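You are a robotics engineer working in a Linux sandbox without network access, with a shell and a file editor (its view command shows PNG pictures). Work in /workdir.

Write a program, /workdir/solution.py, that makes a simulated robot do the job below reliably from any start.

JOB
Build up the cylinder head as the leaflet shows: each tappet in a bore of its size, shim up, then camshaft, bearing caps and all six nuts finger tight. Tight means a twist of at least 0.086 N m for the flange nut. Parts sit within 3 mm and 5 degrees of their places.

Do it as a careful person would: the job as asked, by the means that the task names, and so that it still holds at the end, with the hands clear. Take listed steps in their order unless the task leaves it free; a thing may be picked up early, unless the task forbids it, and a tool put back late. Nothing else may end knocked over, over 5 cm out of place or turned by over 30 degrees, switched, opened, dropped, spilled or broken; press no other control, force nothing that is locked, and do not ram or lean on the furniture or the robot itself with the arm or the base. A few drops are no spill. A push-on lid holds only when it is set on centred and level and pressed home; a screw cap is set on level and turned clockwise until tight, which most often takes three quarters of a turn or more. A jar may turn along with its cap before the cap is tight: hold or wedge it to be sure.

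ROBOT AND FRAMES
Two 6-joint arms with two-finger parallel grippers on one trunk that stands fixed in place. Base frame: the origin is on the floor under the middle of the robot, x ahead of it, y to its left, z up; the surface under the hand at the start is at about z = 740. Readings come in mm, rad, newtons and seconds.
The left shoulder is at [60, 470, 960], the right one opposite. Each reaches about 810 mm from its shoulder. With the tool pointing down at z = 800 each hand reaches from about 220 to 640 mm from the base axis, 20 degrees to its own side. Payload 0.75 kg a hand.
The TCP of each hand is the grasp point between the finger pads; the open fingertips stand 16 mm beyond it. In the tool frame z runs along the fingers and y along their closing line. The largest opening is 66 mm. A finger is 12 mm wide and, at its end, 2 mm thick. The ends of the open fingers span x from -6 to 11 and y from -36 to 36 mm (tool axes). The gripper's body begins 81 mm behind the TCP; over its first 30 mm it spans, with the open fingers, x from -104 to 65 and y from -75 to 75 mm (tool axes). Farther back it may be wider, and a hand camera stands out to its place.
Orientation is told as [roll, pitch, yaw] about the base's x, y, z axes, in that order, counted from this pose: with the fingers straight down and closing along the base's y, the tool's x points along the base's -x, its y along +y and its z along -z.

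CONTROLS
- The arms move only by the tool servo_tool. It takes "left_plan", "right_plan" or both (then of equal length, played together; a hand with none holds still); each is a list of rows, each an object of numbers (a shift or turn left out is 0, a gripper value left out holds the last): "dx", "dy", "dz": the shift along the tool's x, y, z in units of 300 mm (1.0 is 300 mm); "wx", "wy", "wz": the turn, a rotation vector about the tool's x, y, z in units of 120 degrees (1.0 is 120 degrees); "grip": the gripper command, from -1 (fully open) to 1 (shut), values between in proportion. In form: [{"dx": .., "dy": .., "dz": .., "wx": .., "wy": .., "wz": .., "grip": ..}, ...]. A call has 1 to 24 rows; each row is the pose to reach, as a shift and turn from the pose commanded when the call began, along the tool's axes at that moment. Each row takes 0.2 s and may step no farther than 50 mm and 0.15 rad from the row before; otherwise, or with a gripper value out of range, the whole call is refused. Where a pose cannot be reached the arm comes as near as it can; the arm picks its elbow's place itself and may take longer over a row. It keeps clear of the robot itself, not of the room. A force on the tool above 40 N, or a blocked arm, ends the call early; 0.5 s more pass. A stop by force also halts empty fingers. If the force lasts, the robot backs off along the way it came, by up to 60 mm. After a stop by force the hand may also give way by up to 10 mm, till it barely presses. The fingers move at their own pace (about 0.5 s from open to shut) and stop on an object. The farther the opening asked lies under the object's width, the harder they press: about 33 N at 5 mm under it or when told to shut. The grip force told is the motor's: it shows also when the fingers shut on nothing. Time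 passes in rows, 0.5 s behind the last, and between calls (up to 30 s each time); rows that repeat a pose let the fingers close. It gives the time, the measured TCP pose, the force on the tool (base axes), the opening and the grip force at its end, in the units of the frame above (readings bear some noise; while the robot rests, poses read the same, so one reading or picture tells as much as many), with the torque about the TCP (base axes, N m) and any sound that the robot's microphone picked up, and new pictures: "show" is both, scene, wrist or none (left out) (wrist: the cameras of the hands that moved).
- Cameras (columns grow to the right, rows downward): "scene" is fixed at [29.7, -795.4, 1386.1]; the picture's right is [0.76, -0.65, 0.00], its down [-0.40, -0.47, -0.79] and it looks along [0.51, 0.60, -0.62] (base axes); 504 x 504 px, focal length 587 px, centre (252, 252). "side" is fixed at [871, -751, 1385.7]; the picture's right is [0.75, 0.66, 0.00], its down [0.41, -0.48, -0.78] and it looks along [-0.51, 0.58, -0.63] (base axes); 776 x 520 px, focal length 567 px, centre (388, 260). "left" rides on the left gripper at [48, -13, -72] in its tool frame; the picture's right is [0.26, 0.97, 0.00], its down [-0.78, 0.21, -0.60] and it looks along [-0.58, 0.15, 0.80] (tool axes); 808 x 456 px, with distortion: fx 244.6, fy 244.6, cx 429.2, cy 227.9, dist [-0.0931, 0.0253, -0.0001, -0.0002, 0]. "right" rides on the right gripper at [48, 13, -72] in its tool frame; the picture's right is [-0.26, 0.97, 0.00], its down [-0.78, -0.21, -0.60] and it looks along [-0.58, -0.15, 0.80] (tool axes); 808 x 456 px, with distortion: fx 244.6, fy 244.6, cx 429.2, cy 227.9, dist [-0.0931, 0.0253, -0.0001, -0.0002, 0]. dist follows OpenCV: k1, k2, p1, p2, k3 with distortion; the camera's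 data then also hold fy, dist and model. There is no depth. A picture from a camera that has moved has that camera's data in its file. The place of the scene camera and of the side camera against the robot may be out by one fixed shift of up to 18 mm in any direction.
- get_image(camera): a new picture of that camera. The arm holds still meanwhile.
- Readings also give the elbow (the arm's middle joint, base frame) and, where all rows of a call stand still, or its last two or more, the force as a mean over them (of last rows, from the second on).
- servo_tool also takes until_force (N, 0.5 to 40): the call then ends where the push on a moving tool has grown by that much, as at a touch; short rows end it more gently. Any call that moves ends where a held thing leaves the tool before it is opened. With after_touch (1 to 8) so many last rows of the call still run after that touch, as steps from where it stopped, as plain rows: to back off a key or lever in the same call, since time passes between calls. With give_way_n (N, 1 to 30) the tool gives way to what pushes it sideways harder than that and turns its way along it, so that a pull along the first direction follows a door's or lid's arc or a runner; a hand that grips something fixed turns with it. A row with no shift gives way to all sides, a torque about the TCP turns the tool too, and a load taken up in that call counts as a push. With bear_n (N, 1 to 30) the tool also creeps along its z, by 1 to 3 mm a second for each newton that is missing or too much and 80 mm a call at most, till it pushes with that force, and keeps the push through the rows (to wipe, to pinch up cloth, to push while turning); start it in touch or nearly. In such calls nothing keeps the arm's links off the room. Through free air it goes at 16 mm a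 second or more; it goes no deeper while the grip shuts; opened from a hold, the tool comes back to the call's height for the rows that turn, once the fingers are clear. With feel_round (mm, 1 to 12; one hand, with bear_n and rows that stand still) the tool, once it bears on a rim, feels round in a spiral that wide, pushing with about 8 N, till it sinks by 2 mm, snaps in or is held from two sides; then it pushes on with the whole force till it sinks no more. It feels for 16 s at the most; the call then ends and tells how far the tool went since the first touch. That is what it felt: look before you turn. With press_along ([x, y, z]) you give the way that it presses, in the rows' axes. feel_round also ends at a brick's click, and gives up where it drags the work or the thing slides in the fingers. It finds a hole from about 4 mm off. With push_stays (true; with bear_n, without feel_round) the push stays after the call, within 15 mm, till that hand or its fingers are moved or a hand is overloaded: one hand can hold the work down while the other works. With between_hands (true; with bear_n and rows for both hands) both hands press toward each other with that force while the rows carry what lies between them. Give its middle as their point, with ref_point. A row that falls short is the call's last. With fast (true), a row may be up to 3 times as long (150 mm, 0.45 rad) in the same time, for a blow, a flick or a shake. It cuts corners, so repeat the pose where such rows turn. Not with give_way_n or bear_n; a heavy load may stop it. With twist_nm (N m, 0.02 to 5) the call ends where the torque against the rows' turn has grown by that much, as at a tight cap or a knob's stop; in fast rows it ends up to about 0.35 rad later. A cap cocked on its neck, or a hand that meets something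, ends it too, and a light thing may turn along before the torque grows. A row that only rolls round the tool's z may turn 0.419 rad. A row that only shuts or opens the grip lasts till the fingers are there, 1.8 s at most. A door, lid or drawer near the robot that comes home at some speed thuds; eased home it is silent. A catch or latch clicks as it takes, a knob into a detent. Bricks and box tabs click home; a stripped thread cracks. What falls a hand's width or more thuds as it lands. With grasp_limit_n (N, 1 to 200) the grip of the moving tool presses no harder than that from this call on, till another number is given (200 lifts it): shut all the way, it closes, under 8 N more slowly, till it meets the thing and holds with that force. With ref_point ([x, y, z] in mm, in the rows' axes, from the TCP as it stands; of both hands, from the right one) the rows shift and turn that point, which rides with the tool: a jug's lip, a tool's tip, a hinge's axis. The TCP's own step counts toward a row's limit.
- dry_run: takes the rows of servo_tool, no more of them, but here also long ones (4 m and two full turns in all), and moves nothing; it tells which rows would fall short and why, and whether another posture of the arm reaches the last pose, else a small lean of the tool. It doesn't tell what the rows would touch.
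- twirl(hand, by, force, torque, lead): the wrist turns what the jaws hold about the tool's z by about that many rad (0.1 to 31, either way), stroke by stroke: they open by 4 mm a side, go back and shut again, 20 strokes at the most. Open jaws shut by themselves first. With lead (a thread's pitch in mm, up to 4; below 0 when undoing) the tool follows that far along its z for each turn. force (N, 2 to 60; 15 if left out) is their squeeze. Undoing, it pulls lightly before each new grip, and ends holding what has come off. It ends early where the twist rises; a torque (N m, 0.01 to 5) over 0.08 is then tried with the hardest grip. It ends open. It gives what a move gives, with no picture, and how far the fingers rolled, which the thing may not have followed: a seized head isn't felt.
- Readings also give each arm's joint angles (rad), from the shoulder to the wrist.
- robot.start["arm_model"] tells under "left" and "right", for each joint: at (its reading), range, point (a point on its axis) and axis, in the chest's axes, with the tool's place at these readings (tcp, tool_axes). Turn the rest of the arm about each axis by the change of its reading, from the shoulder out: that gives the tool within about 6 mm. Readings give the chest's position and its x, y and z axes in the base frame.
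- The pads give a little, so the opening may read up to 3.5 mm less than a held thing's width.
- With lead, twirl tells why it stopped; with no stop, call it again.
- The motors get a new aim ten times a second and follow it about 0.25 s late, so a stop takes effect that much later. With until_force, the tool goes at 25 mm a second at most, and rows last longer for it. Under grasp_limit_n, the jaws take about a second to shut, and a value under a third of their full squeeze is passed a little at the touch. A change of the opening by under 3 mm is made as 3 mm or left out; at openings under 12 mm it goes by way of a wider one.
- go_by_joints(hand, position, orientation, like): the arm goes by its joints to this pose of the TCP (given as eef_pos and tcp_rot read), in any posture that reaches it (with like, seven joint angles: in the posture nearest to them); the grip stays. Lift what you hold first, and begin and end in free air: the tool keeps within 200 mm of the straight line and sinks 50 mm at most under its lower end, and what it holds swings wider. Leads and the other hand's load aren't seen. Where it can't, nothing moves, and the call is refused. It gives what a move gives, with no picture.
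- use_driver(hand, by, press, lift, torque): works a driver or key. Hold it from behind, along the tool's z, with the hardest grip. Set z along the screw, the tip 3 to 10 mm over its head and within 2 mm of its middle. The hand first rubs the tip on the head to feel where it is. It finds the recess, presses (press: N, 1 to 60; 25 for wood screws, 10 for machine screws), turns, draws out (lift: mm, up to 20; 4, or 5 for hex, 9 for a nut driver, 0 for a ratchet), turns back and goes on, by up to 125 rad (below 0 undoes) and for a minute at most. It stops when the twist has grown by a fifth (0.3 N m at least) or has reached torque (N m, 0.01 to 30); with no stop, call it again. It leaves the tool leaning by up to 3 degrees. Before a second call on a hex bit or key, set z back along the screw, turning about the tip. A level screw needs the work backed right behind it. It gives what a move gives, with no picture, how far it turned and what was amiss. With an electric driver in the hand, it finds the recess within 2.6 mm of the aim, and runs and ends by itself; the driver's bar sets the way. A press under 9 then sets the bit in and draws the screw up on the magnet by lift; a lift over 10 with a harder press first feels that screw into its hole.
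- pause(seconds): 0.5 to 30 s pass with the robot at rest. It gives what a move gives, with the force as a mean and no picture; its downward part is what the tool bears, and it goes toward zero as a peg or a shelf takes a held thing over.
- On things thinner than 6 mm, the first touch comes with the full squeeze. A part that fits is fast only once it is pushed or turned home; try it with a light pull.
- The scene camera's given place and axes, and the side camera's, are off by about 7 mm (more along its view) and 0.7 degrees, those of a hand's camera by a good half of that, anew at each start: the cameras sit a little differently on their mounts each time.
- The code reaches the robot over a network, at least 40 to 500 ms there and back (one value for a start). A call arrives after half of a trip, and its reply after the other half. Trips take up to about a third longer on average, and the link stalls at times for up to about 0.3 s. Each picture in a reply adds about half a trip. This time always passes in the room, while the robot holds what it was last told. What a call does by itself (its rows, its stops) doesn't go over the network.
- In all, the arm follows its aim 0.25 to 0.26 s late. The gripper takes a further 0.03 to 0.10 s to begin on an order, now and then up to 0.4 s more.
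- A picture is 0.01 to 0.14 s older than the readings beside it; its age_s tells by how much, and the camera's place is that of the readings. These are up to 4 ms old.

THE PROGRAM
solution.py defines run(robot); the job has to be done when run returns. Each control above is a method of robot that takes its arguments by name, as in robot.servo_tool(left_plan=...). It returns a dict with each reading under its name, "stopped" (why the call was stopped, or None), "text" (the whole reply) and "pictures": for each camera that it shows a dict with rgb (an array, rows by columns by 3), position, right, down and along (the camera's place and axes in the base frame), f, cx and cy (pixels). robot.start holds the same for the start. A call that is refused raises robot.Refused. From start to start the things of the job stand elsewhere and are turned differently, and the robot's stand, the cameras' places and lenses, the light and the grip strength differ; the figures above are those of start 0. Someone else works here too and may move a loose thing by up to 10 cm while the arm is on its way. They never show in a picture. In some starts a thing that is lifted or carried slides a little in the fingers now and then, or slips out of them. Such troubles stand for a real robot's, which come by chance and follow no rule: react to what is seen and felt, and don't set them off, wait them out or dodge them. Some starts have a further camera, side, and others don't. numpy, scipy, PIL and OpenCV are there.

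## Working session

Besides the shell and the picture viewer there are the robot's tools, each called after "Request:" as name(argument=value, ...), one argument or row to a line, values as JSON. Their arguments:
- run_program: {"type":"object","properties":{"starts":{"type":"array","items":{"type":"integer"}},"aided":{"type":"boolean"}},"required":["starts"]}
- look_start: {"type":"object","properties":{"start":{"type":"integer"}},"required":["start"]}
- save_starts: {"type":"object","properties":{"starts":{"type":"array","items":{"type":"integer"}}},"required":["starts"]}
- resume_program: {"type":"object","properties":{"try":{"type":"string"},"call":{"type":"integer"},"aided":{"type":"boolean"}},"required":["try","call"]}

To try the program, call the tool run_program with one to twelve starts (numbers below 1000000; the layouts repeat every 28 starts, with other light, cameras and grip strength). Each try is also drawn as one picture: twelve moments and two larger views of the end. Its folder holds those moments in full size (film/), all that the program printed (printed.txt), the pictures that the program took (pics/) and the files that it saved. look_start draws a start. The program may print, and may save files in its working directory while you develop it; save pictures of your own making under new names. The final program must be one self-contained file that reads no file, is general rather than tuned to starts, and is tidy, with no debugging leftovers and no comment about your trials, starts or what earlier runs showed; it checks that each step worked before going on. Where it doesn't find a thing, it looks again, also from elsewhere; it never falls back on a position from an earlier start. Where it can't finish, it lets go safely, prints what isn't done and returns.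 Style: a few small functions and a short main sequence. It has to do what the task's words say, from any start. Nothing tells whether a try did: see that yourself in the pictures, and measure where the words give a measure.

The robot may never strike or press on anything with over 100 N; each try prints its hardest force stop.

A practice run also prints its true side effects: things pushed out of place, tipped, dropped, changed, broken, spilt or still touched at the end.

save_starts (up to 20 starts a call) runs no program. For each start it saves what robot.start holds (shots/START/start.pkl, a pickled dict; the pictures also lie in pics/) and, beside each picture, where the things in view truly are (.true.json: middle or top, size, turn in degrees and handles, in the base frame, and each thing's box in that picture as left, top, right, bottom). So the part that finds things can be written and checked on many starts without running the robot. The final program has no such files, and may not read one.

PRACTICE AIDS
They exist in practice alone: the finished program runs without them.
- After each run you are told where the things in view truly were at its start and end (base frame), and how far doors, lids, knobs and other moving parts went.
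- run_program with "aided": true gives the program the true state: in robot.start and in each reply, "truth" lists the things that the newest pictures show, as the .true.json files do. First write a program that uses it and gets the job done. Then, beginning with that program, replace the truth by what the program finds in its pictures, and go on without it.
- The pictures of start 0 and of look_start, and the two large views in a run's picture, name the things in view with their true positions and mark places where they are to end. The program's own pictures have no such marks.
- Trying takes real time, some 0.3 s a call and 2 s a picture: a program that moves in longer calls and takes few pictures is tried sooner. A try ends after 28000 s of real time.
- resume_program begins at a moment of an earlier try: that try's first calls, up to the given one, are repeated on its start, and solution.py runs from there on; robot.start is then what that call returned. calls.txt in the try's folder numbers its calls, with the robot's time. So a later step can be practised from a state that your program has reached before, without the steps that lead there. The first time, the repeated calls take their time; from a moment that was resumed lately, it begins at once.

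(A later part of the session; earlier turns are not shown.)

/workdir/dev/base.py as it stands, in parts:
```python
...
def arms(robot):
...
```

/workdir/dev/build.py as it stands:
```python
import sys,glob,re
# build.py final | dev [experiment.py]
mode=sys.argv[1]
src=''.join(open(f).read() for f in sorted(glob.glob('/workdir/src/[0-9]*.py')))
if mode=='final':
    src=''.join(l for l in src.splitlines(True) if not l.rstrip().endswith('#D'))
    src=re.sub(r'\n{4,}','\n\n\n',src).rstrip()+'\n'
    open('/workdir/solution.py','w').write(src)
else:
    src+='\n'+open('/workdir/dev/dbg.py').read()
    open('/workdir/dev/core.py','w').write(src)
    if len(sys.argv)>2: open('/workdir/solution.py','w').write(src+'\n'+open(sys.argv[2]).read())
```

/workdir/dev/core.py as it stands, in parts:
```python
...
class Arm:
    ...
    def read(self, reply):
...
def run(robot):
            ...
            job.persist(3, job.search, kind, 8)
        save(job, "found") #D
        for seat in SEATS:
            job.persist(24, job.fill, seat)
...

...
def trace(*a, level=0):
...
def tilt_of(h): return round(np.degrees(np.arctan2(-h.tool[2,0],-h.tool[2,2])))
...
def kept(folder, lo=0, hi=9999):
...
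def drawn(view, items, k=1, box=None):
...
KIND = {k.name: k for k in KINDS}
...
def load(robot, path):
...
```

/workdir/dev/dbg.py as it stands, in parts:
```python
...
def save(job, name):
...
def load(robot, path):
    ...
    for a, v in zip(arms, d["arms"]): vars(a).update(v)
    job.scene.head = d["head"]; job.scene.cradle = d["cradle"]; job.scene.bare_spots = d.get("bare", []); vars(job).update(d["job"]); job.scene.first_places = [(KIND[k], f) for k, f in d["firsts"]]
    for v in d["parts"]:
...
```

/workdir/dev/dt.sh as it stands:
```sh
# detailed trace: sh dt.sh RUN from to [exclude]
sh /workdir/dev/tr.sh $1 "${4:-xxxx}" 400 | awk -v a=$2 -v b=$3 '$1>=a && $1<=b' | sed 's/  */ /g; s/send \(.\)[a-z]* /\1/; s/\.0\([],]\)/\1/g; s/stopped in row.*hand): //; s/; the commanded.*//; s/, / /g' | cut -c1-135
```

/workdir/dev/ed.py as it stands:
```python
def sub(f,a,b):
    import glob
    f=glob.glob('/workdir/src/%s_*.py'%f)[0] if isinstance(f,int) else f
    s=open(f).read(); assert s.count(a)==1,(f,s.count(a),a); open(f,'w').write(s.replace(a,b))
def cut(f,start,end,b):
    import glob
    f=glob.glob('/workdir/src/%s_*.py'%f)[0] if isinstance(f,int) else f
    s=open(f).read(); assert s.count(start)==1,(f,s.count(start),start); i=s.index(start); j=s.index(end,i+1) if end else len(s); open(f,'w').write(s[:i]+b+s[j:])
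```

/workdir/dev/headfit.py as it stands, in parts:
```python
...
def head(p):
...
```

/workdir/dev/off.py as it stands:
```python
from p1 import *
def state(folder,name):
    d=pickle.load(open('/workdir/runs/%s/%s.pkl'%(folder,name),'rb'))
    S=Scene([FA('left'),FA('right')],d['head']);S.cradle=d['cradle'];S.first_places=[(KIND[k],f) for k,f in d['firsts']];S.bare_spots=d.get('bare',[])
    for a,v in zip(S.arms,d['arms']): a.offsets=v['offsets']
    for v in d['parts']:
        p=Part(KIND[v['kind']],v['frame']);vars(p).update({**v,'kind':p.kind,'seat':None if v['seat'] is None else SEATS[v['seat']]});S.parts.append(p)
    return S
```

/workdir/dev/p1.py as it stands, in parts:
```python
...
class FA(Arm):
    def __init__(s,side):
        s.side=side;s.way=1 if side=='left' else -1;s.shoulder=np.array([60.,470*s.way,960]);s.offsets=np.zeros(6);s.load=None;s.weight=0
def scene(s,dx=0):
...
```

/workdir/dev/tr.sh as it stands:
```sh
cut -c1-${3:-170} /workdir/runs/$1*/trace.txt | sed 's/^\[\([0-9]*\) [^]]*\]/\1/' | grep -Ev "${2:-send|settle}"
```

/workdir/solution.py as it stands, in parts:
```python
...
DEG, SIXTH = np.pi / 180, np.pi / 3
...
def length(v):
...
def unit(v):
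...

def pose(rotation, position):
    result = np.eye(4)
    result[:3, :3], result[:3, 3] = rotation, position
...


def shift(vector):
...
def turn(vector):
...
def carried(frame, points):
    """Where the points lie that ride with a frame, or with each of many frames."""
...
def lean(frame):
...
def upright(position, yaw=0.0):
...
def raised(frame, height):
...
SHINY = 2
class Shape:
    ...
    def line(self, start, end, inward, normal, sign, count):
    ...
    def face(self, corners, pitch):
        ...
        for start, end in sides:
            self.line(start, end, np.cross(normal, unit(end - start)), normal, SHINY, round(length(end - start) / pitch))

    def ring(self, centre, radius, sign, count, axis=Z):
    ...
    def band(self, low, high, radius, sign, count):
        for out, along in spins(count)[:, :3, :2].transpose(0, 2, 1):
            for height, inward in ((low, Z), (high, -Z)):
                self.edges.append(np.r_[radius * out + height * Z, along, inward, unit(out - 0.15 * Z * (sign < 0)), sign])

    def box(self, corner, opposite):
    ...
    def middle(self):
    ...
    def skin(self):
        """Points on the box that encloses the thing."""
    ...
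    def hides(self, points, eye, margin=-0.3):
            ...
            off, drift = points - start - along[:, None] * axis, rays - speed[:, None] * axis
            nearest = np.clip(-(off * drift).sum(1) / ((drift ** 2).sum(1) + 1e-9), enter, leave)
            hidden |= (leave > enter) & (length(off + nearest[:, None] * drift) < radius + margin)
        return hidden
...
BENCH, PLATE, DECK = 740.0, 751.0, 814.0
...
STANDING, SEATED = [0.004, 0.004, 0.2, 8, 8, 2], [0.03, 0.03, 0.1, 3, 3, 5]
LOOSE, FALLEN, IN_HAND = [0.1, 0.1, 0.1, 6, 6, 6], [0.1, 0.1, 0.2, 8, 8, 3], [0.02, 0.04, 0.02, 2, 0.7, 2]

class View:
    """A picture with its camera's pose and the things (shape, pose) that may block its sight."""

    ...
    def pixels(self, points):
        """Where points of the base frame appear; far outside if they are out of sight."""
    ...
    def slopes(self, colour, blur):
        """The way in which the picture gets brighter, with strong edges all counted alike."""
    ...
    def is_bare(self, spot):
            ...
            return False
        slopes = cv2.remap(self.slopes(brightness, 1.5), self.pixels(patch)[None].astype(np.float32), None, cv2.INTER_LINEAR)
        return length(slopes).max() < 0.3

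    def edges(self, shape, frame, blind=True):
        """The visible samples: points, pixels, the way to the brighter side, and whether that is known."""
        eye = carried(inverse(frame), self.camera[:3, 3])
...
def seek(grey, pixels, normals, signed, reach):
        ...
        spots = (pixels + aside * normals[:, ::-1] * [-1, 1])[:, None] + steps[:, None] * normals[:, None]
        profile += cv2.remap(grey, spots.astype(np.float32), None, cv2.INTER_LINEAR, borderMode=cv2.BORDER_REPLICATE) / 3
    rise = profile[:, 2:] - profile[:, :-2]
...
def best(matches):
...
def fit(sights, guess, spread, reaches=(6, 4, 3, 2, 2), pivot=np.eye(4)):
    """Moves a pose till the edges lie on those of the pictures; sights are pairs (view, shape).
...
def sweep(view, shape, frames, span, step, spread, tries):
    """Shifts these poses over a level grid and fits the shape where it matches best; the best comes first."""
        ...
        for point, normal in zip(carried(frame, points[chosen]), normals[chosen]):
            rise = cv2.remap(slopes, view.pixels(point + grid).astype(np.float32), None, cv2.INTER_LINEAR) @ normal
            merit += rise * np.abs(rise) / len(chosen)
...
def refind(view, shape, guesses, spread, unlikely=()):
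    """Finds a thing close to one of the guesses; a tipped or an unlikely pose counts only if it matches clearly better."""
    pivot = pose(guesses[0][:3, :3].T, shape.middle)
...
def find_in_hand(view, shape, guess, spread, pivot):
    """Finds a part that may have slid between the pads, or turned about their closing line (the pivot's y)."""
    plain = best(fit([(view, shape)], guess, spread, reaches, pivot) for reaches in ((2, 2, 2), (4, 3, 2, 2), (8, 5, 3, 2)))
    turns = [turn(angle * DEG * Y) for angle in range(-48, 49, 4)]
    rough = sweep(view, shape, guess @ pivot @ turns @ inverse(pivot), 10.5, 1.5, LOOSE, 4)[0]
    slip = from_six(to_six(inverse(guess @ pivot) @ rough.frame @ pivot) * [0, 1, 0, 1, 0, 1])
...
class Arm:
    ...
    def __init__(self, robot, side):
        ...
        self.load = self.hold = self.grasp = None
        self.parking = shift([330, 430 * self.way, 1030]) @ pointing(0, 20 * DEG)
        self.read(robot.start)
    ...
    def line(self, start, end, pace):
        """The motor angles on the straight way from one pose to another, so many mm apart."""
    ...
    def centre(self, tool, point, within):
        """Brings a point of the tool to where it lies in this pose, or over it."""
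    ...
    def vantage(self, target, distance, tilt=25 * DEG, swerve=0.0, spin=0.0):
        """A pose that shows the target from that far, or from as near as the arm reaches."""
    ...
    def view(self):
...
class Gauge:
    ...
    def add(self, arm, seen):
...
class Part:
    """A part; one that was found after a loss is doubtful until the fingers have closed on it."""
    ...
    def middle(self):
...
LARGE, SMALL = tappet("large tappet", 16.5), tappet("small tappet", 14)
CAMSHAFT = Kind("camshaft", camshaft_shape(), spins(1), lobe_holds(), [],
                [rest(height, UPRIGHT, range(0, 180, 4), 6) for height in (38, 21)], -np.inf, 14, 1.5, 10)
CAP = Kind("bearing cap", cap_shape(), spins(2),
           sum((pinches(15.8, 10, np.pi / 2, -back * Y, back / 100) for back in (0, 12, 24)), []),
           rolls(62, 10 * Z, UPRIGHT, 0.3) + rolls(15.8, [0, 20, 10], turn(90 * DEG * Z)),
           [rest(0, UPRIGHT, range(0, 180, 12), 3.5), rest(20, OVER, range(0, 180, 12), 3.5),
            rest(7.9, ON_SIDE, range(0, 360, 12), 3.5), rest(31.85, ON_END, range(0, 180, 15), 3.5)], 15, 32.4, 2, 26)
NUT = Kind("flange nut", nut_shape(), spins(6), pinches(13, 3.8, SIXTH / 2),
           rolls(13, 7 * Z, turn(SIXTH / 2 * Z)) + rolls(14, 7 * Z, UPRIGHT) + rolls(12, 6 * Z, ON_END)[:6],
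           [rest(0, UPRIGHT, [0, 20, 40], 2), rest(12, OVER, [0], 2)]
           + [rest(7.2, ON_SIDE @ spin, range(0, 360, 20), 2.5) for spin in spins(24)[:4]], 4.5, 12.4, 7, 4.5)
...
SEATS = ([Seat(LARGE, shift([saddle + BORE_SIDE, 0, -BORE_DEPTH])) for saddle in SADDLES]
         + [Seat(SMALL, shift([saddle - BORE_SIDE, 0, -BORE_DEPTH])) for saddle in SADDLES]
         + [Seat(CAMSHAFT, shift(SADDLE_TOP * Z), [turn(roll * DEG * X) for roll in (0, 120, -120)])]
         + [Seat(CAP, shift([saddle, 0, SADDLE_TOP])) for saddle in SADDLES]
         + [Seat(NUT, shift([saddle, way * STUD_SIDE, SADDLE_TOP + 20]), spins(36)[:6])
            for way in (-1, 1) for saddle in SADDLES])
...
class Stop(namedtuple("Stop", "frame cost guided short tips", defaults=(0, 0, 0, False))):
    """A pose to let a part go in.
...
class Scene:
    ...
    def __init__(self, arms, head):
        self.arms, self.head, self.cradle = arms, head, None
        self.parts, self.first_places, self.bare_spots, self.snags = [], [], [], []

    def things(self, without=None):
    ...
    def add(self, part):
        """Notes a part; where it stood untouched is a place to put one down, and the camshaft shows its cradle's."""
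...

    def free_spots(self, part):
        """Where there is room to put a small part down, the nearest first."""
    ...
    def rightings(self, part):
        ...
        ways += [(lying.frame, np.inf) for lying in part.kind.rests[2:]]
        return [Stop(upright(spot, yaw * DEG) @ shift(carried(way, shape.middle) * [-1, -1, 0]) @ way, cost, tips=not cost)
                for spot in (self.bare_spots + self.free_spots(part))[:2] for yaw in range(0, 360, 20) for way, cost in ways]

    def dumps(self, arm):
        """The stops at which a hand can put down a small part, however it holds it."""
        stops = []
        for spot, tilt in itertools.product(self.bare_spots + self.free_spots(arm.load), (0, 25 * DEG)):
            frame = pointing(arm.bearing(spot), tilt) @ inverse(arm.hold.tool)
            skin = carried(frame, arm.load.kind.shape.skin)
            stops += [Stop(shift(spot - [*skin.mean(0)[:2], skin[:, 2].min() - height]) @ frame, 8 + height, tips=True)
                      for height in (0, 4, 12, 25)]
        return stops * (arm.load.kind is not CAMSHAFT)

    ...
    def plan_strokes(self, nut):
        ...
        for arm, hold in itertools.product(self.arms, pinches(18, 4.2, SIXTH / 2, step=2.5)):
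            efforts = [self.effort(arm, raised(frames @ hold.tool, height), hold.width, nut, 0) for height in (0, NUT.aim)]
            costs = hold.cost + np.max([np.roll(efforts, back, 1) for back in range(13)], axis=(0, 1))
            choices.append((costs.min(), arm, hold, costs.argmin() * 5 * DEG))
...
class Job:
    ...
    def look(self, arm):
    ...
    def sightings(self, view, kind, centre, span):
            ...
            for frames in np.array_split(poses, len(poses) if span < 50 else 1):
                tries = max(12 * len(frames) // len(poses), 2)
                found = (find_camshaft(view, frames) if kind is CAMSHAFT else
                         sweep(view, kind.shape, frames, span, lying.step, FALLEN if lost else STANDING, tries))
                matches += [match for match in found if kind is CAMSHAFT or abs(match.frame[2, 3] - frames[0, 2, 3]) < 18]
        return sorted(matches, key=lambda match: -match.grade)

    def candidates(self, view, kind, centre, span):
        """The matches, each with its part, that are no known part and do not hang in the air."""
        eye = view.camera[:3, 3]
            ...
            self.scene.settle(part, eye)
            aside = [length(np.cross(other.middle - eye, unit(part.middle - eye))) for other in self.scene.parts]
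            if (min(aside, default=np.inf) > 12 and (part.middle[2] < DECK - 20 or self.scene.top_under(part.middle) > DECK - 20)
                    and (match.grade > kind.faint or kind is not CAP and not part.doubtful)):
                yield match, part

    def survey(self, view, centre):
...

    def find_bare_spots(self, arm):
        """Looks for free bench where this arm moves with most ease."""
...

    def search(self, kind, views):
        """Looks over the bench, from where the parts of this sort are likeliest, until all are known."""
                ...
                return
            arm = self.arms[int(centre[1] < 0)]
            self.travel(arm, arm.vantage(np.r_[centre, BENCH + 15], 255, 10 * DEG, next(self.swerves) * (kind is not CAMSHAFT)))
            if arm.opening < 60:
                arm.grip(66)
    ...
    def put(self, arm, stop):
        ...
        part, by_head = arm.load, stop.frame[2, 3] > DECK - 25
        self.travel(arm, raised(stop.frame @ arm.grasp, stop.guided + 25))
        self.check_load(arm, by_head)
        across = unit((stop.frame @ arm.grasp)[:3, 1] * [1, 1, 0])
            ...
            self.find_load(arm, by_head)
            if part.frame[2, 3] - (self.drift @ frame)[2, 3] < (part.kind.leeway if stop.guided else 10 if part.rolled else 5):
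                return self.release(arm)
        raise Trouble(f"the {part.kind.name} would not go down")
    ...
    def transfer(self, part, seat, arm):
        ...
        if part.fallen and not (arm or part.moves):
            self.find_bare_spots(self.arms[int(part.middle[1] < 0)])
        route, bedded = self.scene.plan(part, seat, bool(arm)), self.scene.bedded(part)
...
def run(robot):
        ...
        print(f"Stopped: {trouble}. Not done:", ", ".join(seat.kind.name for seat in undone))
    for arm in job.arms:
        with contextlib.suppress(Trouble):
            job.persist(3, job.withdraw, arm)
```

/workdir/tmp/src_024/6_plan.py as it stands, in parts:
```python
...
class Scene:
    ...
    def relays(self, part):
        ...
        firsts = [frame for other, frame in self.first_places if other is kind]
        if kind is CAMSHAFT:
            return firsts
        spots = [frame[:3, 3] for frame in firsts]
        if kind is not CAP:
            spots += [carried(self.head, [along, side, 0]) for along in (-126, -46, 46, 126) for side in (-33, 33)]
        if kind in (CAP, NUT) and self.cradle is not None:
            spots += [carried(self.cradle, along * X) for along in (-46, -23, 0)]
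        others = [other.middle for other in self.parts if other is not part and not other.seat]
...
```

```bash
cd /workdir && for f in runs/03[69]*/trace.txt; do echo "$(echo $f | cut -d/ -f2 | sed 's/_start/:/') $(grep -E ' inspect .*842.0\]|PLAN camshaft' $f | sed 's/.*PLAN camshaft [^]]*\] \(.\)[a-z]* \([0-9.]*\).*/\1\2/; s/.*inspect ([^)]*) \[\([^ ]*\) .*tilt \([0-9]*\).*/(\1|\2)/' | tr '\n' ' ')"; done; cat > tmp/a.py <<'E'
from core import *
import glob,pickle
o=[]
for run in sorted(glob.glob('/tmp/store/03[69]*')):
    try:
        name=sorted(glob.glob(run+'/views*.pkl'))[-1];last=None
        with open(name,'rb') as f:
            while True:
                try: d=pickle.load(f)
                except EOFError: break
                for t in d['truth'] or []:
                    if t['name']=='camshaft': last=t
        o.append((run.split('start')[1],last['tilt']))
    except Exception as e: pass
print(o);print(last)
E
dev/py ../tmp/a.py
```

```text
036:56 r1.34 (7.6|7) r1.17 (-1.1|1) 
036:57 r10.09 r11.3 (114.7|116) r5.74 (124.9|125) r6.05 (-7.9|122) r2.02 r5.95 (124.4|125) r6.02 (-3|117) 
036:58 r4.96 l l l l l l l l l l l l l l 
036:60 r5.55 (-6.2|7) l1.88 (1.8|2) 
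036:65 
036:67 r1.94 (7.5|7) r2.27 l (7.6|7) r5.54 (6.8|7) r5.74 (10|7) r5.53 r10.06 r8.76 (0.7|1) 
036:68 l3.27 (9.1|7) l3.49 (7.5|7) l4.2 (-5.1|4) 
036:70 r2.04 (7.7|7) r2.65 l (9|7) r5.87 (5|7) r5.93 (7.7|7) r5.8 (10.3|7) r5.94 (5.7|6) r6.15 (8|7) r5.8 (10.4|7) 
036:72 r1.47 (0.5|0) 
036:74 l2.15 (8.3|7) l2.57 l5.34 (-1.9|2) 
036:79 r2.66 r2.44 r3.98 r4.74 (-3.5|2) 
036:81 l4.06 (-2.6|2) 
039:101 l1.72 r1.88 (-2.2|1) 
039:103 r3.3 (1.3|1) 
039:105 l2.3 (-0.1|2) 
039:106 r1.34 (6.2|7) r1.17 (0.7|1) 
039:108 r2.15 (3|3) 
039:110 r1.2 (5.7|7) r1.3 (0.9|1) 
039:111 l3.17 (-0.3|2) 
039:85 r7.98 (-2.8|116) 
039:87 r1.24 (1.8|2) 
039:89 r1.26 (5.5|7) r1.25 (0.3|1) 
039:90 r2.0 (-1.5|2) 
039:91 l1.32 (2|3) 
[('56', 1), ('57', 117), ('58', 18), ('60', 2), ('65', 0), ('67', 2), ('68', 7), ('70', 7), ('72', 0), ('74', 2), ('79', 7), ('81', 3), ('101', 2), ('103', 1), ('105', 2), ('106', 1), ('108', 3), ('110', 1), ('111', 3), ('85', 117), ('87', 7), ('89', 1), ('90', 2), ('91', 3)]
{'name': 'camshaft', 'centre': [500.0, 59.0, 842.0], 'size': [307.0, 58.0, 58.0], 'yaw': -90.0, 'tilt': 3, 'foot_top_z': [812.0, 873.0]}
```

View /workdir/runs/039_start85/film.png

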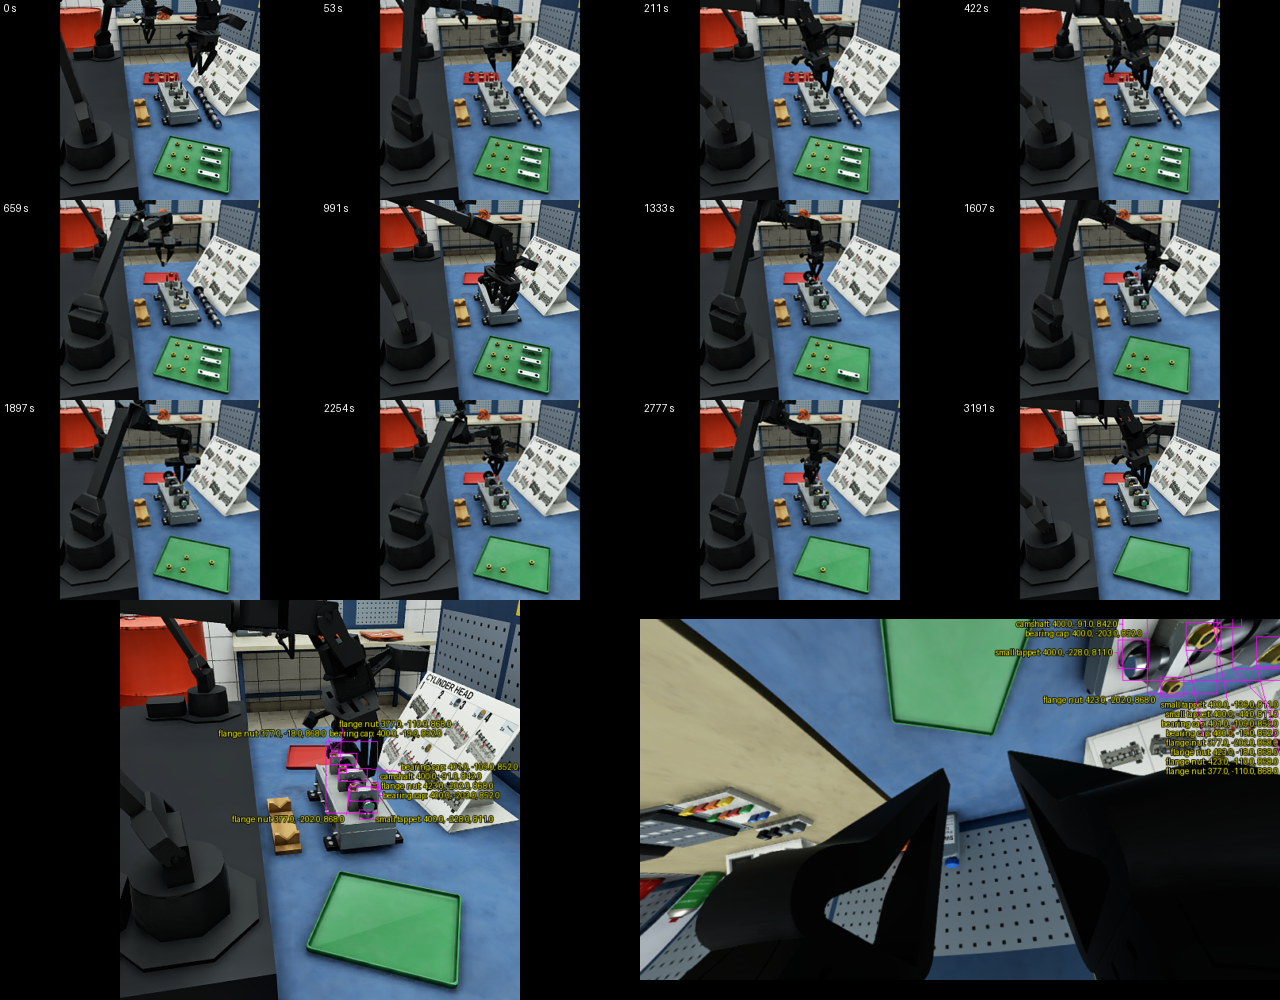

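```bash
cd /workdir && cat > tmp/e.py <<'E'
from ed import *
sub(2,'''            self.line(start, end, np.cross(normal, unit(end - start)), normal, SHINY, round(length(end - start) / pitch))
''','''            inward, count = np.cross(normal, unit(end - start)), round(length(end - start) / pitch)
            self.line(start, end, inward, normal, SHINY, count)
''')
sub(2,'''            for height, inward in ((low, Z), (high, -Z)):
                self.edges.append(np.r_[radius * out + height * Z, along, inward, unit(out - 0.15 * Z * (sign < 0)), sign])
''','''            normal = unit(out - 0.15 * Z * (sign < 0))
            for height, inward in ((low, Z), (high, -Z)):
                self.edges.append(np.r_[radius * out + height * Z, along, inward, normal, sign])
''')
sub(3,'''class View:
''','''def sampled(image, pixels):
    return cv2.remap(image, pixels.astype(np.float32), None, cv2.INTER_LINEAR, borderMode=cv2.BORDER_REPLICATE)


class View:
''')
sub(3,'''        slopes = cv2.remap(self.slopes(brightness, 1.5), self.pixels(patch)[None].astype(np.float32), None, cv2.INTER_LINEAR)
        return length(slopes).max() < 0.3
''','''        return length(sampled(self.slopes(brightness, 1.5), self.pixels(patch)[None])).max() < 0.3
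''')
sub(3,"cv2.remap(grey, spots.astype(np.float32), None, cv2.INTER_LINEAR, borderMode=cv2.BORDER_REPLICATE) / 3","sampled(grey, spots) / 3")
sub(3,"cv2.remap(slopes, view.pixels(point + grid).astype(np.float32), None, cv2.INTER_LINEAR) @ normal","sampled(slopes, view.pixels(point + grid)) @ normal")
sub(3,"a tipped or an unlikely pose counts only if it matches clearly better.","a tipped or an unlikely pose has to match clearly better.")
sub(3,'''    plain = best(fit([(view, shape)], guess, spread, reaches, pivot) for reaches in ((2, 2, 2), (4, 3, 2, 2), (8, 5, 3, 2)))
''','''    plain = best(fit([(view, shape)], guess, spread, reaches, pivot)
                 for reaches in ((2, 2, 2), (4, 3, 2, 2), (8, 5, 3, 2)))
''')
cut(6,"        return [Stop(upright(spot, yaw * DEG) @ shift(carried","    def dumps",'''        ways = [(shift(carried(way, shape.middle) * [-1, -1, 0]) @ way, cost) for way, cost in ways]
        spots = (self.bare_spots + self.free_spots(part))[:2]
        return [Stop(upright(spot, yaw * DEG) @ way, cost, tips=not cost)
                for spot in spots for yaw in range(0, 360, 20) for way, cost in ways]

''')
sub(6,'''            efforts = [self.effort(arm, raised(frames @ hold.tool, height), hold.width, nut, 0) for height in (0, NUT.aim)]
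''','''            tools = frames @ hold.tool
            efforts = [self.effort(arm, raised(tools, height), hold.width, nut, 0) for height in (0, NUT.aim)]
''')
sub(7,'''                tries = max(12 * len(frames) // len(poses), 2)
                found = (find_camshaft(view, frames) if kind is CAMSHAFT else
                         sweep(view, kind.shape, frames, span, lying.step, FALLEN if lost else STANDING, tries))
                matches += [match for match in found if kind is CAMSHAFT or abs(match.frame[2, 3] - frames[0, 2, 3]) < 18]
''','''                if kind is CAMSHAFT:
                    matches += find_camshaft(view, frames)
                    continue
                tries = max(12 * len(frames) // len(poses), 2)
                found = sweep(view, kind.shape, frames, span, lying.step, FALLEN if lost else STANDING, tries)
                matches += [match for match in found if abs(match.frame[2, 3] - frames[0, 2, 3]) < 18]
''')
sub(7,'''            aside = [length(np.cross(other.middle - eye, unit(part.middle - eye))) for other in self.scene.parts]
            if (min(aside, default=np.inf) > 12 and (part.middle[2] < DECK - 20 or self.scene.top_under(part.middle) > DECK - 20)
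                    and (match.grade > kind.faint or kind is not CAP and not part.doubtful)):
                yield match, part
''','''            ray = unit(part.middle - eye)
            known = any(length(np.cross(other.middle - eye, ray)) < 12 for other in self.scene.parts)
            hanging = self.scene.top_under(part.middle) < DECK - 20 < part.middle[2]
            faint = match.grade < kind.faint and (kind is CAP or part.doubtful)
            if not (known or hanging or faint):
                yield match, part
''')
sub(7,"The matches, each with its part, that are no known part and do not hang in the air.","The matches that may show a part not known yet, each with that part.")
sub(7,'''            arm = self.arms[int(centre[1] < 0)]
            self.travel(arm, arm.vantage(np.r_[centre, BENCH + 15], 255, 10 * DEG, next(self.swerves) * (kind is not CAMSHAFT)))
''','''            arm, swerve = self.arms[int(centre[1] < 0)], next(self.swerves) * (kind is not CAMSHAFT)
            self.travel(arm, arm.vantage(np.r_[centre, BENCH + 15], 255, 10 * DEG, swerve))
''')
sub(7,'''            if part.frame[2, 3] - (self.drift @ frame)[2, 3] < (part.kind.leeway if stop.guided else 10 if part.rolled else 5):
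''','''            if part.frame[2, 3] - (self.drift @ frame)[2, 3] < leeway:
''')
sub(7,'''        self.travel(arm, raised(stop.frame @ arm.grasp, stop.guided + 25))
''','''        leeway = part.kind.leeway if stop.guided else 10 if part.rolled else 5
        self.travel(arm, raised(stop.frame @ arm.grasp, stop.guided + 25))
''')
E
dev/py ../tmp/e.py; python3 dev/build.py final; awk 'length>120' solution.py; python3 dev/build.py dev; cat > tmp/a.py <<'E'
from off import *
# replay of stored identify/survey views through the new candidates()
for run,st,calls in (('039_start111','seat11',(869,876,887)),('039_start85','seat6',(442,463,503,525)),('039_start87','seat10',(724,))):
    S=state(run,st);J=Job.__new__(Job);J.scene=S;J.empty_spots=[]
    for v in kept('/tmp/store/'+run,min(calls),max(calls)):
        d=v.info
        if d['call'] in calls and d['tag']=='identify':
            K=KIND[d['kind']];J.lost={K.name};S.parts=[Part(KIND[n],F) for n,F in d['parts']];v.blinds=v.blinds[:1]+S.things()
            c=[(m,p) for m,p in J.candidates(v,K,carried(d['guess'],K.shape.middle)[:2],36) if m.share>.58 and m.count>40]
            if c:
                m,p=c[0];S.add(p);t=time.time();r=S.plan(p,[s for s in SEATS if s.kind is K][2 if '111' in run else 1]);print(run,d['call'],m[:2],round(m.grade),p.frame[:3,3],round(np.degrees(lean(p.frame))),r.cost,r.arm.side,tilt_of(r.hold),round(time.time()-t))
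            else: print(run,d['call'],'none')
E
dev/py ../tmp/a.py
```

```text
        self.scene.bare_spots = sorted(filter(self.look(arm).is_bare, spots), key=lambda spot: length(spot - centre))[:1]
039_start111 869 (np.int64(44), np.float64(0.676923076923077)) 7 [451.57 -39.81 751.02] 5 1.6079955103407355 left -30 0
039_start111 876 none
039_start111 887 (np.int64(42), np.float64(0.6363636363636364)) 7 [451.66 -40.4  751.01] 3 1.6309710032811184 left 30 0
039_start87 724 (np.int64(70), np.float64(0.958904109589041)) 24 [ 525.72 -155.62  812.26] 1 inf left 0 1
```

```bash
cd /workdir && cat > tmp/a.py <<'E'
from off import *
run='039_start87';S=state(run,'seat10')
v,=[v for v in kept('/tmp/store/'+run,724,724)];d=v.info
S.parts=[Part(KIND[n],F) for n,F in d['parts']]
p=Part(NUT,d['frame']);S.parts.append(p)
print(S.head[:3,3],carried(inverse(S.head),p.frame[:3,3]),np.degrees(heading(p.frame)))
arm=S.arms[1]
for h in NUT.holds[4:18:2]:
    tools=p.frame@NUT.spins@h.tool
    print(tilt_of(h),S.clearance(tools,gripper_points(13,18),p,5).round(1),arm.room(tools).round(2))
h=NUT.holds[8];P=gripper_points(13,18)
for T in p.frame@NUT.spins@h.tool:
    W=carried(T,P);g=S.gaps(W,p,20)-np.clip(-P[:,2]/8-4,0,12);k=g.argmin();print(P[k],carried(inverse(S.head),W[k]),g[k])
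print(S.rescue(p).cost,S.route(p,S.goals(SEATS[11],False)).cost)
E
dev/py ../tmp/a.py; sh dev/dt.sh 039_start87 725 822 "^[0-9]* *(send|cross|centre|lower |head |in hand|LOST)" | head -50
```

```text
[ 495.58 -110.97  811.37] [-44.51 -30.35   0.89] 10.376622901919335
-20 [-0.   0.  -0.5 -1.8 -2.5  0.9] [-0.22  0.11  0.48 -0.08  0.42 -0.22]
-10 [ 0.  0.  0. -1.  0.  0.] [-0.06  0.24  0.43 -0.13  0.39  0.19]
0 [0. 0. 0. 0. 0. 0.] [ 0.32  0.33  0.34 -0.15  0.34  0.33]
10 [-1.  0.  0.  0.  0.  0.] [ 0.47  0.39  0.22 -0.15  0.26  0.42]
20 [-1.8 -2.2  0.1 -0.   0.  -0.5] [ 0.44  0.42 -0.22 -0.22  0.13  0.47]
30 [-2.5 -2.5  1.1 -0.  -1.4 -1.5] [ 0.16  0.43 -0.22 -0.22 -0.22  0.5 ]
40 [-3.1 -2.5  2.6 -0.  -6.  -3.9] [-0.11  0.41 -0.22 -0.22 -0.22  0.51]
[ 2.18 16.63  3.8 ] [-31.52 -20.08  17.79] 0.0
[-7.62 18.27 -0.2 ] [-37.66 -10.36  21.69] 0.0
[-4.81 19.91 -4.2 ] [-60.96 -16.3   25.48] 0.0
[ -7.62 -18.27  -0.2 ] [-37.78 -10.31  21.69] 0.0
[ -9.06 -19.91  -4.2 ] [-60.29 -12.92  25.48] 0.0
[  6.62 -18.27  -0.2 ] [-60.76 -20.8   21.5 ] 0.0
inf inf
728 found flange nut (120 0.55) 18.59 [521.9 -89.9 875.5] 91.11 TRUE [531 -155 820] yaw 73.0 tilt 0 off [-9.1 65.1 55.5]
731 IDENTIFIED (66 0.67) 6.21 [545.4 -109.9 819.4] 91.47 TRUE [531 -155 820] yaw 73.0 tilt 0 off [14.4 45.1 -0.6]
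733 BARE ['[320 -340 742]']
733 PLAN flange nut [545.2 -115.9 819.6] left inf tilt 0 FALLEN
733 TROUBLE no way to bring the flange nut to its place
736 found flange nut (70 1.0) 17.69 [526.9 -155.4 814.5] 173.88 TRUE [531 -155 820] yaw 73.0 tilt 0 off [-4.1 -0.4 -5.5]
739 IDENTIFIED (71 0.97) 11.71 [525.7 -155 816.1] 175.57 TRUE [531 -155 820] yaw 73.0 tilt 0 off [-5.3 -0. -3.9]
741 BARE ['[320 -340 742]']
741 PLAN flange nut [526 -154.7 822.1] right 3.25 tilt 175 FALLEN
746 locate (96 0.84) [3.5 -5.9 -17.9 3 -0.1 5.4]
749 locate (57 0.56) [0.3 -0 4 -2.8 -0.4 2.3]
764 locate (46 0.49) [-0 0 -0.6 -0.1 -0.4 1.3]
764 grasp error [0.3 0.1 -0.6 1.2 -0.6 7.7] TRUE [531 -154 820] yaw 73.0 tilt 0 off [ -5.9 -0.5 -12.5]
775 locate (59 0.63) [-0 0 -0.2 -0 0 0.1]
775 grasp error [0.5 0.2 -0.3 1.3 -0.7 7.5] TRUE [531 -154 820] yaw 73.0 tilt 0 off [ -5.9 -0.4 -12.6]
775 TROUBLE the fingers missed the flange nut
779 BARE ['[340 -340 742]']
779 PLAN flange nut [525.4 -154.8 813.4] left inf tilt 0 FALLEN
779 TROUBLE no way to bring the flange nut to its place
783 found flange nut (57 0.97) 18.72 [526.1 -155.1 818.2] 3.41 TRUE [531 -154 820] yaw 73.0 tilt 0 off [-4.9 -1.1 -1.8]
786 IDENTIFIED (71 1.0) 23.86 [525.7 -155.4 818.3] 0.27 TRUE [531 -154 820] yaw 73.0 tilt 0 off [-5.3 -1.4 -1.7]
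786 PLAN flange nut [525.6 -155.4 812.3] left inf tilt 0 
786 TROUBLE no way to bring the flange nut to its place
789 found flange nut (69 0.91) 12.51 [525.4 -155.6 818.6] 4.45 TRUE [531 -154 820] yaw 73.0 tilt 0 off [-5.6 -1.6 -1.4]
793 IDENTIFIED (66 1.0) 22.59 [526.5 -155.1 817.7] 2.39 TRUE [531 -154 820] yaw 73.0 tilt 0 off [-4.5 -1.1 -2.3]
793 PLAN flange nut [526.6 -154.9 811.7] left inf tilt 0 
793 TROUBLE no way to bring the flange nut to its place
797 found flange nut (57 0.97) 21.33 [525.5 -156 819] 1.55 TRUE [531 -154 820] yaw 73.0 tilt 0 off [-5.5 -2. -1. ]
800 IDENTIFIED (65 0.89) 11.63 [526.6 -153.7 815] 176.34 TRUE [531 -154 820] yaw 73.0 tilt 0 off [-4.4 0.3 -5. ]
802 BARE ['[320 -340 742]']
802 PLAN flange nut [526.6 -153.3 821] right 3.07 tilt 170 FALLEN
807 locate (103 0.76) [6.3 -10.2 -20.5 2.8 1.2 0.9]
810 locate (73 0.7) [-17.8 3.1 4.5 -1.2 0.7 6.4]
816 locate (49 0.59) [0.1 -0.5 2.3 -0 -0.8 0.4]
816 grasp error [8.2 6.8 2.3 -1.5 0.8 10.6] TRUE [531 -154 820] yaw 73.0 tilt 0 off [ -6.5 -1.4 -12.4]
817 locate (53 0.59) [0 -0.1 0.4 0.1 -0 0.4]
817 grasp error [8.1 6.9 2.7 -1.6 0.7 10.9] TRUE [531 -154 820] yaw 73.0 tilt 0 off [ -6.5 -1.4 -12.7]
817 TROUBLE the fingers missed the flange nut
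821 BARE ['[340 -340 742]']
821 PLAN flange nut [525.7 -154.8 813.1] left inf tilt 0 FALLEN
821 TROUBLE no way to bring the flange nut to its place
```

```bash
cd /workdir && grep -h BARE runs/03*/trace.txt | sed 's/.*BARE//' | sort | uniq -c; cat > tmp/a.py <<'E'
from off import *
run='039_start87';S=state(run,'seat10');J=Job.__new__(Job);J.scene=S;J.empty_spots=[];ims=[]
for v in kept('/tmp/store/'+run,728,800):
    d=v.info
    if d['call'] in (731,739,800):
        K=NUT;J.lost={K.name};S.parts=[Part(KIND[n],F) for n,F in d['parts']];v.blinds=v.blinds[:1]+S.things()
        c=[(m,p) for m,p in J.candidates(v,K,carried(d['guess'],K.shape.middle)[:2],36)]
        print(d['call'],[(int(m.count),round(float(m.share),2),round(m.grade),round(np.degrees(lean(p.frame))),round(p.middle[2])) for m,p in c[:6]])
        for m,p in (c*2)[:2]: ims.append(drawn(v,[(K.shape,m.frame)],5,(p.middle,32)))
cv2.imwrite('/workdir/tmp/z.png',np.hstack([np.vstack(ims[i:i+2]) for i in range(0,len(ims),2)]))
E
dev/py ../tmp/a.py
```

```text
      5  ['[320 -340 742]']
      1  ['[320 -500 742]']
      2  ['[320 400 742]']
      2  ['[340 -340 742]']
      3  ['[340 -500 742]']
      1  ['[340 480 742]']
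      1  ['[360 -400 742]']
      1  ['[360 500 742]']
      1  ['[380 -520 742]']
      1  ['[380 500 742]']
     15  ['[400 400 742]']
      2  ['[400 420 742]']
      1  ['[420 -560 742]']
      2  ['[420 400 742]']
      1  ['[480 400 742]']
      3  ['[500 340 742]']
     25  []
731 [(66, 0.67, 6, 91, 819), (37, 0.74, 5, 88, 820), (45, 0.61, 5, 97, 820), (33, 0.79, 5, 93, 821)]
739 [(71, 0.97, 12, 176, 817), (69, 0.87, 10, 1, 819), (69, 0.87, 10, 1, 819), (62, 0.78, 7, 3, 819)]
800 [(65, 0.89, 12, 176, 817), (66, 0.92, 11, 1, 818), (74, 0.89, 11, 4, 817), (57, 0.71, 7, 1, 818)]
```

View /workdir/tmp/z.png

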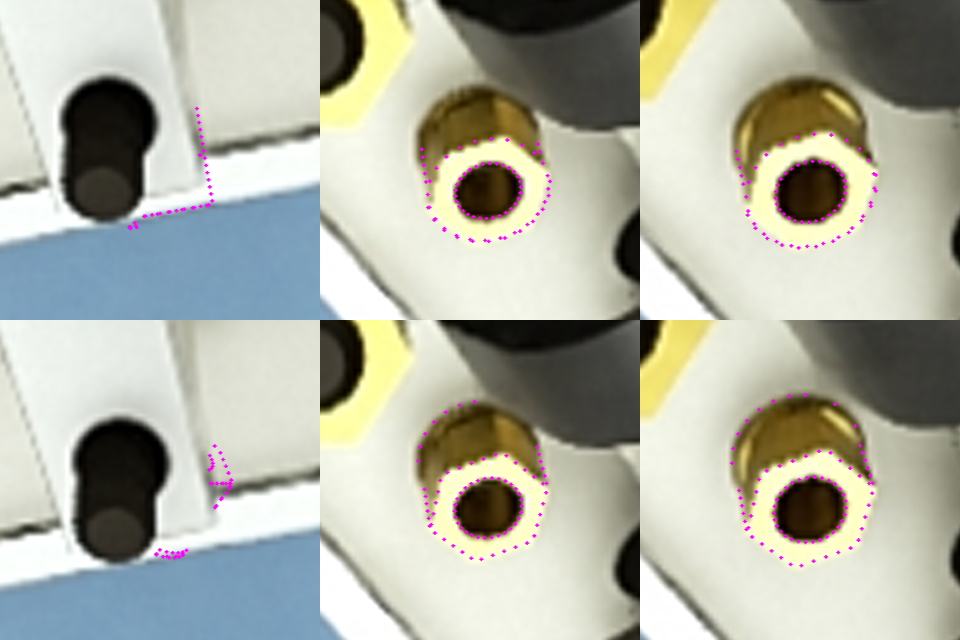

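```bash
cd /workdir && cat > tmp/a.py <<'E'
from core import *
import glob,pickle
R={True:[],False:[]}
for run in sorted(glob.glob('/tmp/store/03*_*')):
  if 'LOST flange' not in open(run+'/trace.txt').read(): continue
  for name in sorted(glob.glob(run+'/views*.pkl')):
    with open(name,'rb') as f:
      while True:
        try: d=pickle.load(f)
        except Exception: break
        if d['tag']=='identify' and d['kind']=='flange nut' and d['frame'] is not None and d['truth']:
            v=View(dict(rgb=cv2.imdecode(d["jpg"], 1), f=d["focal"][0], fy=d["focal"][1], cx=d["centre"][0] + .5, cy=d["centre"][1] + .5, dist=d["lens"]), d["camera"])
            p=Part(NUT,d['frame']);ok=any(length(t['centre']-p.middle)<13 for t in d['truth'] if t['name']==d['kind'])
            pts=carried(p.frame,(NUT.shape.skin+NUT.shape.middle)/2)
            c=sampled(v.rgb,v.pixels(pts)[None])[0].astype(float)
            R[ok].append(round(float(c[:,0].sum()/c[:,2].sum()),2))
for k in R: print(k,sorted(R[k]))
E
dev/py ../tmp/a.py
```

```text
True [1.28, 1.47, 1.5, 1.53, 1.54, 1.57, 1.62, 1.66, 1.7, 1.79, 1.8, 1.95, 1.96, 2.04, 2.05, 2.16, 2.22, 2.24, 2.28, 2.4, 2.61, 2.64, 2.68, 2.85, 2.89]
False [0.7, 0.74, 0.75, 0.78, 0.82, 0.82, 0.82, 0.86, 0.9, 0.9, 0.92, 1.01, 1.03, 1.62, 1.72, 1.98, 3.13]
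```

```bash
cd /workdir && cat > tmp/e.py <<'E'
from ed import *
sub(3,'''    def edges(self, shape, frame, blind=True):
''','''    def is_warm(self, shape, frame):
        """Whether the picture is redder than blue where this thing would be."""
        pixels = self.pixels(carried(frame, (shape.skin + shape.middle) / 2))
        red, _, blue = sampled(self.rgb, pixels[None])[0].sum(0)
        return red > 1.1 * blue

    def edges(self, shape, frame, blind=True):
''')
sub(7,'''            if not (known or hanging or faint):
''','''            pale = kind is NUT and part.doubtful and not view.is_warm(kind.shape, part.frame)
            if not (known or hanging or faint or pale):
''')
sub(4,'''        self.parking = shift(''','''        self.handiest = np.array([400, 400 * self.way, BENCH + 2])
        self.parking = shift(''')
cut(7,"    def find_bare_spots(self, arm):","    def search(",'''    def find_bare_spot(self, arm):
        """Looks for free bench where this arm moves with most ease."""
        self.travel(arm, arm.vantage(arm.handiest - 40 * X, 290, 0))
        spots = arm.handiest + np.mgrid[-80:101:20, -160:161:20, :1].reshape(3, -1).T
        self.scene.bare_spots[arm.side] = nearest(filter(self.look(arm).is_bare, spots), arm.handiest)[:1]
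        trace("BARE", self.scene.bare_spots[arm.side]) #D

''')
sub(7,"self.find_bare_spots(self.arms","self.find_bare_spot(self.arms")
sub(7,'''        save(job, "found") #D
''','''        for arm in job.arms:
            job.persist(3, job.find_bare_spot, arm)
        save(job, "found") #D
''')
sub(1,'''def pose(rotation, position):
''','''def nearest(points, centre):
    return sorted(points, key=lambda point: length(point - centre))


def pose(rotation, position):
''')
sub(2,"nearest = np.clip(-(off","closest = np.clip(-(off")
sub(2,"off + nearest[:, None]","off + closest[:, None]")
sub(6,"self.parts, self.first_places, self.bare_spots, self.snags = [], [], [], []","self.parts, self.first_places, self.snags = [], [], []\n        self.bare_spots = {arm.side: [] for arm in arms}")
cut(6,"    def free_spots(self, part):","    def dumps(",'''    def free(self, spots, part):
        """Those of the spots that no other loose part is near."""
        others = [other.middle for other in self.parts if other is not part and not other.seat]
        return [spot for spot in spots if all(length(spot - other) > 40 for other in others)]

    def relay_spots(self, part):
        """Where a small part can be stood: in its tray, on the deck or on the cradle."""
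        spots = [frame[:3, 3] for kind, frame in self.first_places if kind is part.kind]
        if part.kind is not CAP:
            spots += [carried(self.head, [along, side, 0]) for along in (-126, -46, 46, 126) for side in (-33, 33)]
        if part.kind in (CAP, NUT) and self.cradle is not None:
            spots += [carried(self.cradle, along * X) for along in (-46, -23, 0)]
        return nearest(self.free(spots, part), part.middle)

    def landings(self, part):
        """Spots, each with a cost, where a small part can be taken again however it comes to lie."""
        trays = self.free([frame[:3, 3] for kind, frame in self.first_places if kind is not CAMSHAFT], part)
        landings = [(spot, 3) for spot in self.relay_spots(part)[:1] if part.kind in (LARGE, SMALL)]
        for arm in self.arms:
            landings += [(spot, 0) for spot in self.free(self.bare_spots[arm.side], part)]
            landings += [(spot, 0.3) for spot in nearest(trays, arm.handiest)[:1]]
        return landings

    def relays(self, part):
        """Poses in which a part can be put down, to be taken again in another way."""
        if part.kind is CAMSHAFT:
            return [frame for kind, frame in self.first_places if kind is CAMSHAFT]
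        yaws = np.radians(range(0, 360 // len(part.kind.spins), 10))
        return [upright(spot, yaw) for spot in self.relay_spots(part) for yaw in yaws]

    def rightings(self, part):
        """The stops at which a fallen part stands again or tips onto its foot, and those on the way there."""
        shape = part.kind.shape
        ways = [(raised(turn(20 * DEG * axis), half / 3), True) for axis, half in zip((Y, X), shape.high)]
        ways += [(lying.frame, False) for lying in part.kind.rests[2:]]
        ways = [(shift(carried(way, shape.middle) * [-1, -1, 0]) @ way, tips) for way, tips in ways]
        return [Stop(upright(spot, yaw * DEG) @ way, cost if tips else np.inf, tips=tips)
                for spot, cost in self.landings(part) for yaw in range(0, 360, 20) for way, tips in ways]

''')
sub(6,"for spot, tilt in itertools.product(self.bare_spots + self.free_spots(arm.load), (0, 25 * DEG)):","for (spot, cost), tilt in itertools.product(self.landings(arm.load), (0, 25 * DEG)):")
sub(6,'''            stops += [Stop(shift(spot - [*skin.mean(0)[:2], skin[:, 2].min() - height]) @ frame, 8 + height, tips=True)
                      for height in (0, 4, 12, 25)]
''','''            frame = shift(spot - [*skin.mean(0)[:2], skin[:, 2].min()]) @ frame
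            stops += [Stop(raised(frame, height), cost + 8 + height, tips=True) for height in (0, 4, 12, 25)]
''')
sub('/workdir/dev/p1.py',"s.load=None;s.weight=0","s.load=None;s.weight=0;s.handiest=np.array([400,400*s.way,742.])")
sub('/workdir/dev/off.py',";S.bare_spots=d.get('bare',[])",";S.bare_spots.update(d['bare'] if type(d.get('bare')) is dict else {})")
sub('/workdir/dev/dbg.py','job.scene.bare_spots = d.get("bare", []);','job.scene.bare_spots.update(d["bare"] if type(d.get("bare")) is dict else {});')
E
dev/py ../tmp/e.py; python3 dev/build.py final; awk 'length>120' solution.py; python3 dev/build.py dev; cat dev/p8.py; cat dev/y9.py
```

```text
from p1 import *
import time,sys
rng=np.random.default_rng(0)
for s in map(int,sys.argv[1:]):
  for K in (SMALL,CAP,NUT):
    for i in range(1,len(K.rests)):
        if K is NUT and i in (3,5): continue
        S=scene(s);p=[p for p in S.parts if p.kind is K][rng.integers(3)];r=K.rests[i].frame;yaw=rng.uniform(0,6.28)
        p.frame=upright(p.frame[:3,3],yaw)@shift(carried(r,K.shape.middle)*[-1,-1,0])@r;o='';S.bare_spots=[np.array([400,np.sign(p.frame[1,3])*400,742])]*int(S.head[0,3]>520);t0=time.time()
        while p.fallen and len(o)<150:
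            R=S.plan(p,SEATS[0])
            if R.cost==np.inf: o+=' INF';break
            f=S.choose_stop(R.arm,p,R.hold,[Stop(p.frame)]).frame;st=S.choose_stop(R.arm,p,R.hold,R.stops)
            o+=' [%.1f w%d %d>%d lean %d z%d]'%(R.cost,R.hold.width,180-np.degrees(lean(f@R.hold.tool)),180-np.degrees(lean(st.frame@R.hold.tool)),np.degrees(lean(st.frame)),st.frame[2,3]);p.frame=st.frame
        print(s,K.name[:5],i,int(np.degrees(yaw)),o,'%.0fs'%(time.time()-t0),flush=True)
_STATE.update(most=30,last=1900)
def topple(job,part,steps,k):
    kind=part.kind;arm=job.arms[int(part.frame[1,3]<0)]
    holds=sorted(kind.holds,key=lambda h:abs(tilt_of(h)-50)+h.cost)
    hold=next(h for h in holds if job.scene.efforts(arm,part,h,[Stop(part.frame)]).min()<1.5)
    job.take(arm,part,hold);arm.slide(raised(arm.tool,25+12*steps))
    about=lambda T,t:T@shift(PAD)@turn(t*DEG*Y)@shift(-PAD);T=arm.tool;path=[]
    for t in range(0,{1:75,2:120}[steps],5):
        if arm.room(about(T,t))<0 or job.scene.leeway(arm,[arm.motors_for(about(T,t))])<5: break
        path.append(about(T,t))
    trace('TOPPLE',kind.name,tilt_of(hold),t)
    if path: arm.follow(arm.motors_for(np.array(path)))
    arm.let_go(60);arm.slide(arm.drawn_in(raised(arm.tool,45)))
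_STATE.update(most=16,last=700)
def run(robot):
    robot=Spy(robot);job=Job(robot);job.persist(3,job.calibrate)
    for kind in KINDS: job.persist(3,job.search,kind,8)
    def right(kind):
        for _ in range(6):
            arm=next((a for a in job.arms if a.load),None)
            if not arm: job.search(kind,6)
            P=[arm.load] if arm else [p for p in job.scene.parts if p.kind is kind and p.fallen]
            if not P: return
            job.transfer(max(P,key=lambda p:p.moves),next(s for s in SEATS if s.kind is kind),arm)
    k=int(job.scene.head[0,3]+job.scene.head[1,3])%2
    try:
      for i,(kind,s) in enumerate(((NUT,2),((LARGE,SMALL)[k],1),(CAP,1+k),(NUT,2))):
        part=[p for p in job.scene.parts if p.kind is kind][0]
        try: job.recover();topple(job,part,s,k)
        except Trouble as t: trace('TROUBLE',t)
        if part in job.scene.parts: job.forget(part)
        save(job,'seat%d'%i)
        try: job.persist(6,right,kind)
        except Trouble: pass
    except SystemExit as t: trace('END',t)
```

```bash
cd /workdir && sed -i "s/S.bare_spots=\[np.array(\[400,np.sign(p.frame\[1,3\])\*400,742\])\]\*int(S.head\[0,3\]>520)/S.bare_spots={a.side:[a.handiest]*int(S.head[0,3]>520) for a in S.arms}/" dev/p8.py && (timeout 500 dev/py p8.py 3 > tmp/o1.txt & timeout 500 dev/py p8.py 23 > tmp/o2.txt; wait; cat tmp/o1.txt tmp/o2.txt)
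```

```text
3 small 1 97  [3.6 w28 50>40 lean 90 z758] [1.8 w28 30>39 lean 19 z748] 1s
3 small 2 14  [1.8 w28 30>39 lean 19 z748] 0s
3 beari 1 292  [3.8 w15 40>50 lean 90 z775] [1.7 w15 30>39 lean 19 z754] 1s
3 beari 2 328  [2.1 w62 30>39 lean 19 z746] 1s
3 beari 3 262  [1.9 w15 20>50 lean 19 z754] 1s
3 flang 1 195  [3.5 w14 40>50 lean 90 z751] [1.7 w14 40>30 lean 19 z746] 2s
3 flang 2 293  [1.7 w14 40>30 lean 19 z746] 1s
3 flang 4 0  [1.8 w13 30>39 lean 19 z746] 1s
23 small 1 97  [3.3 w28 40>50 lean 90 z756] [1.4 w28 40>30 lean 19 z746] 1s
23 small 2 14  [3.9 w28 31>30 lean 90 z756] [1.4 w28 40>30 lean 19 z746] 1s
23 beari 1 292  [3.7 w15 30>59 lean 90 z773] [1.4 w15 30>39 lean 19 z752] 2s
23 beari 2 328  [3.2 w62 10>10 lean 90 z749] [1.7 w62 40>30 lean 19 z744] 2s
23 beari 3 262  [1.5 w15 20>50 lean 19 z752] 1s
23 flang 1 195  [3.1 w14 50>40 lean 90 z749] [1.4 w14 40>30 lean 19 z744] 3s
23 flang 2 293  [1.5 w14 30>39 lean 19 z744] 1s
23 flang 4 0  [1.8 w13 19>50 lean 19 z744] 1s
```

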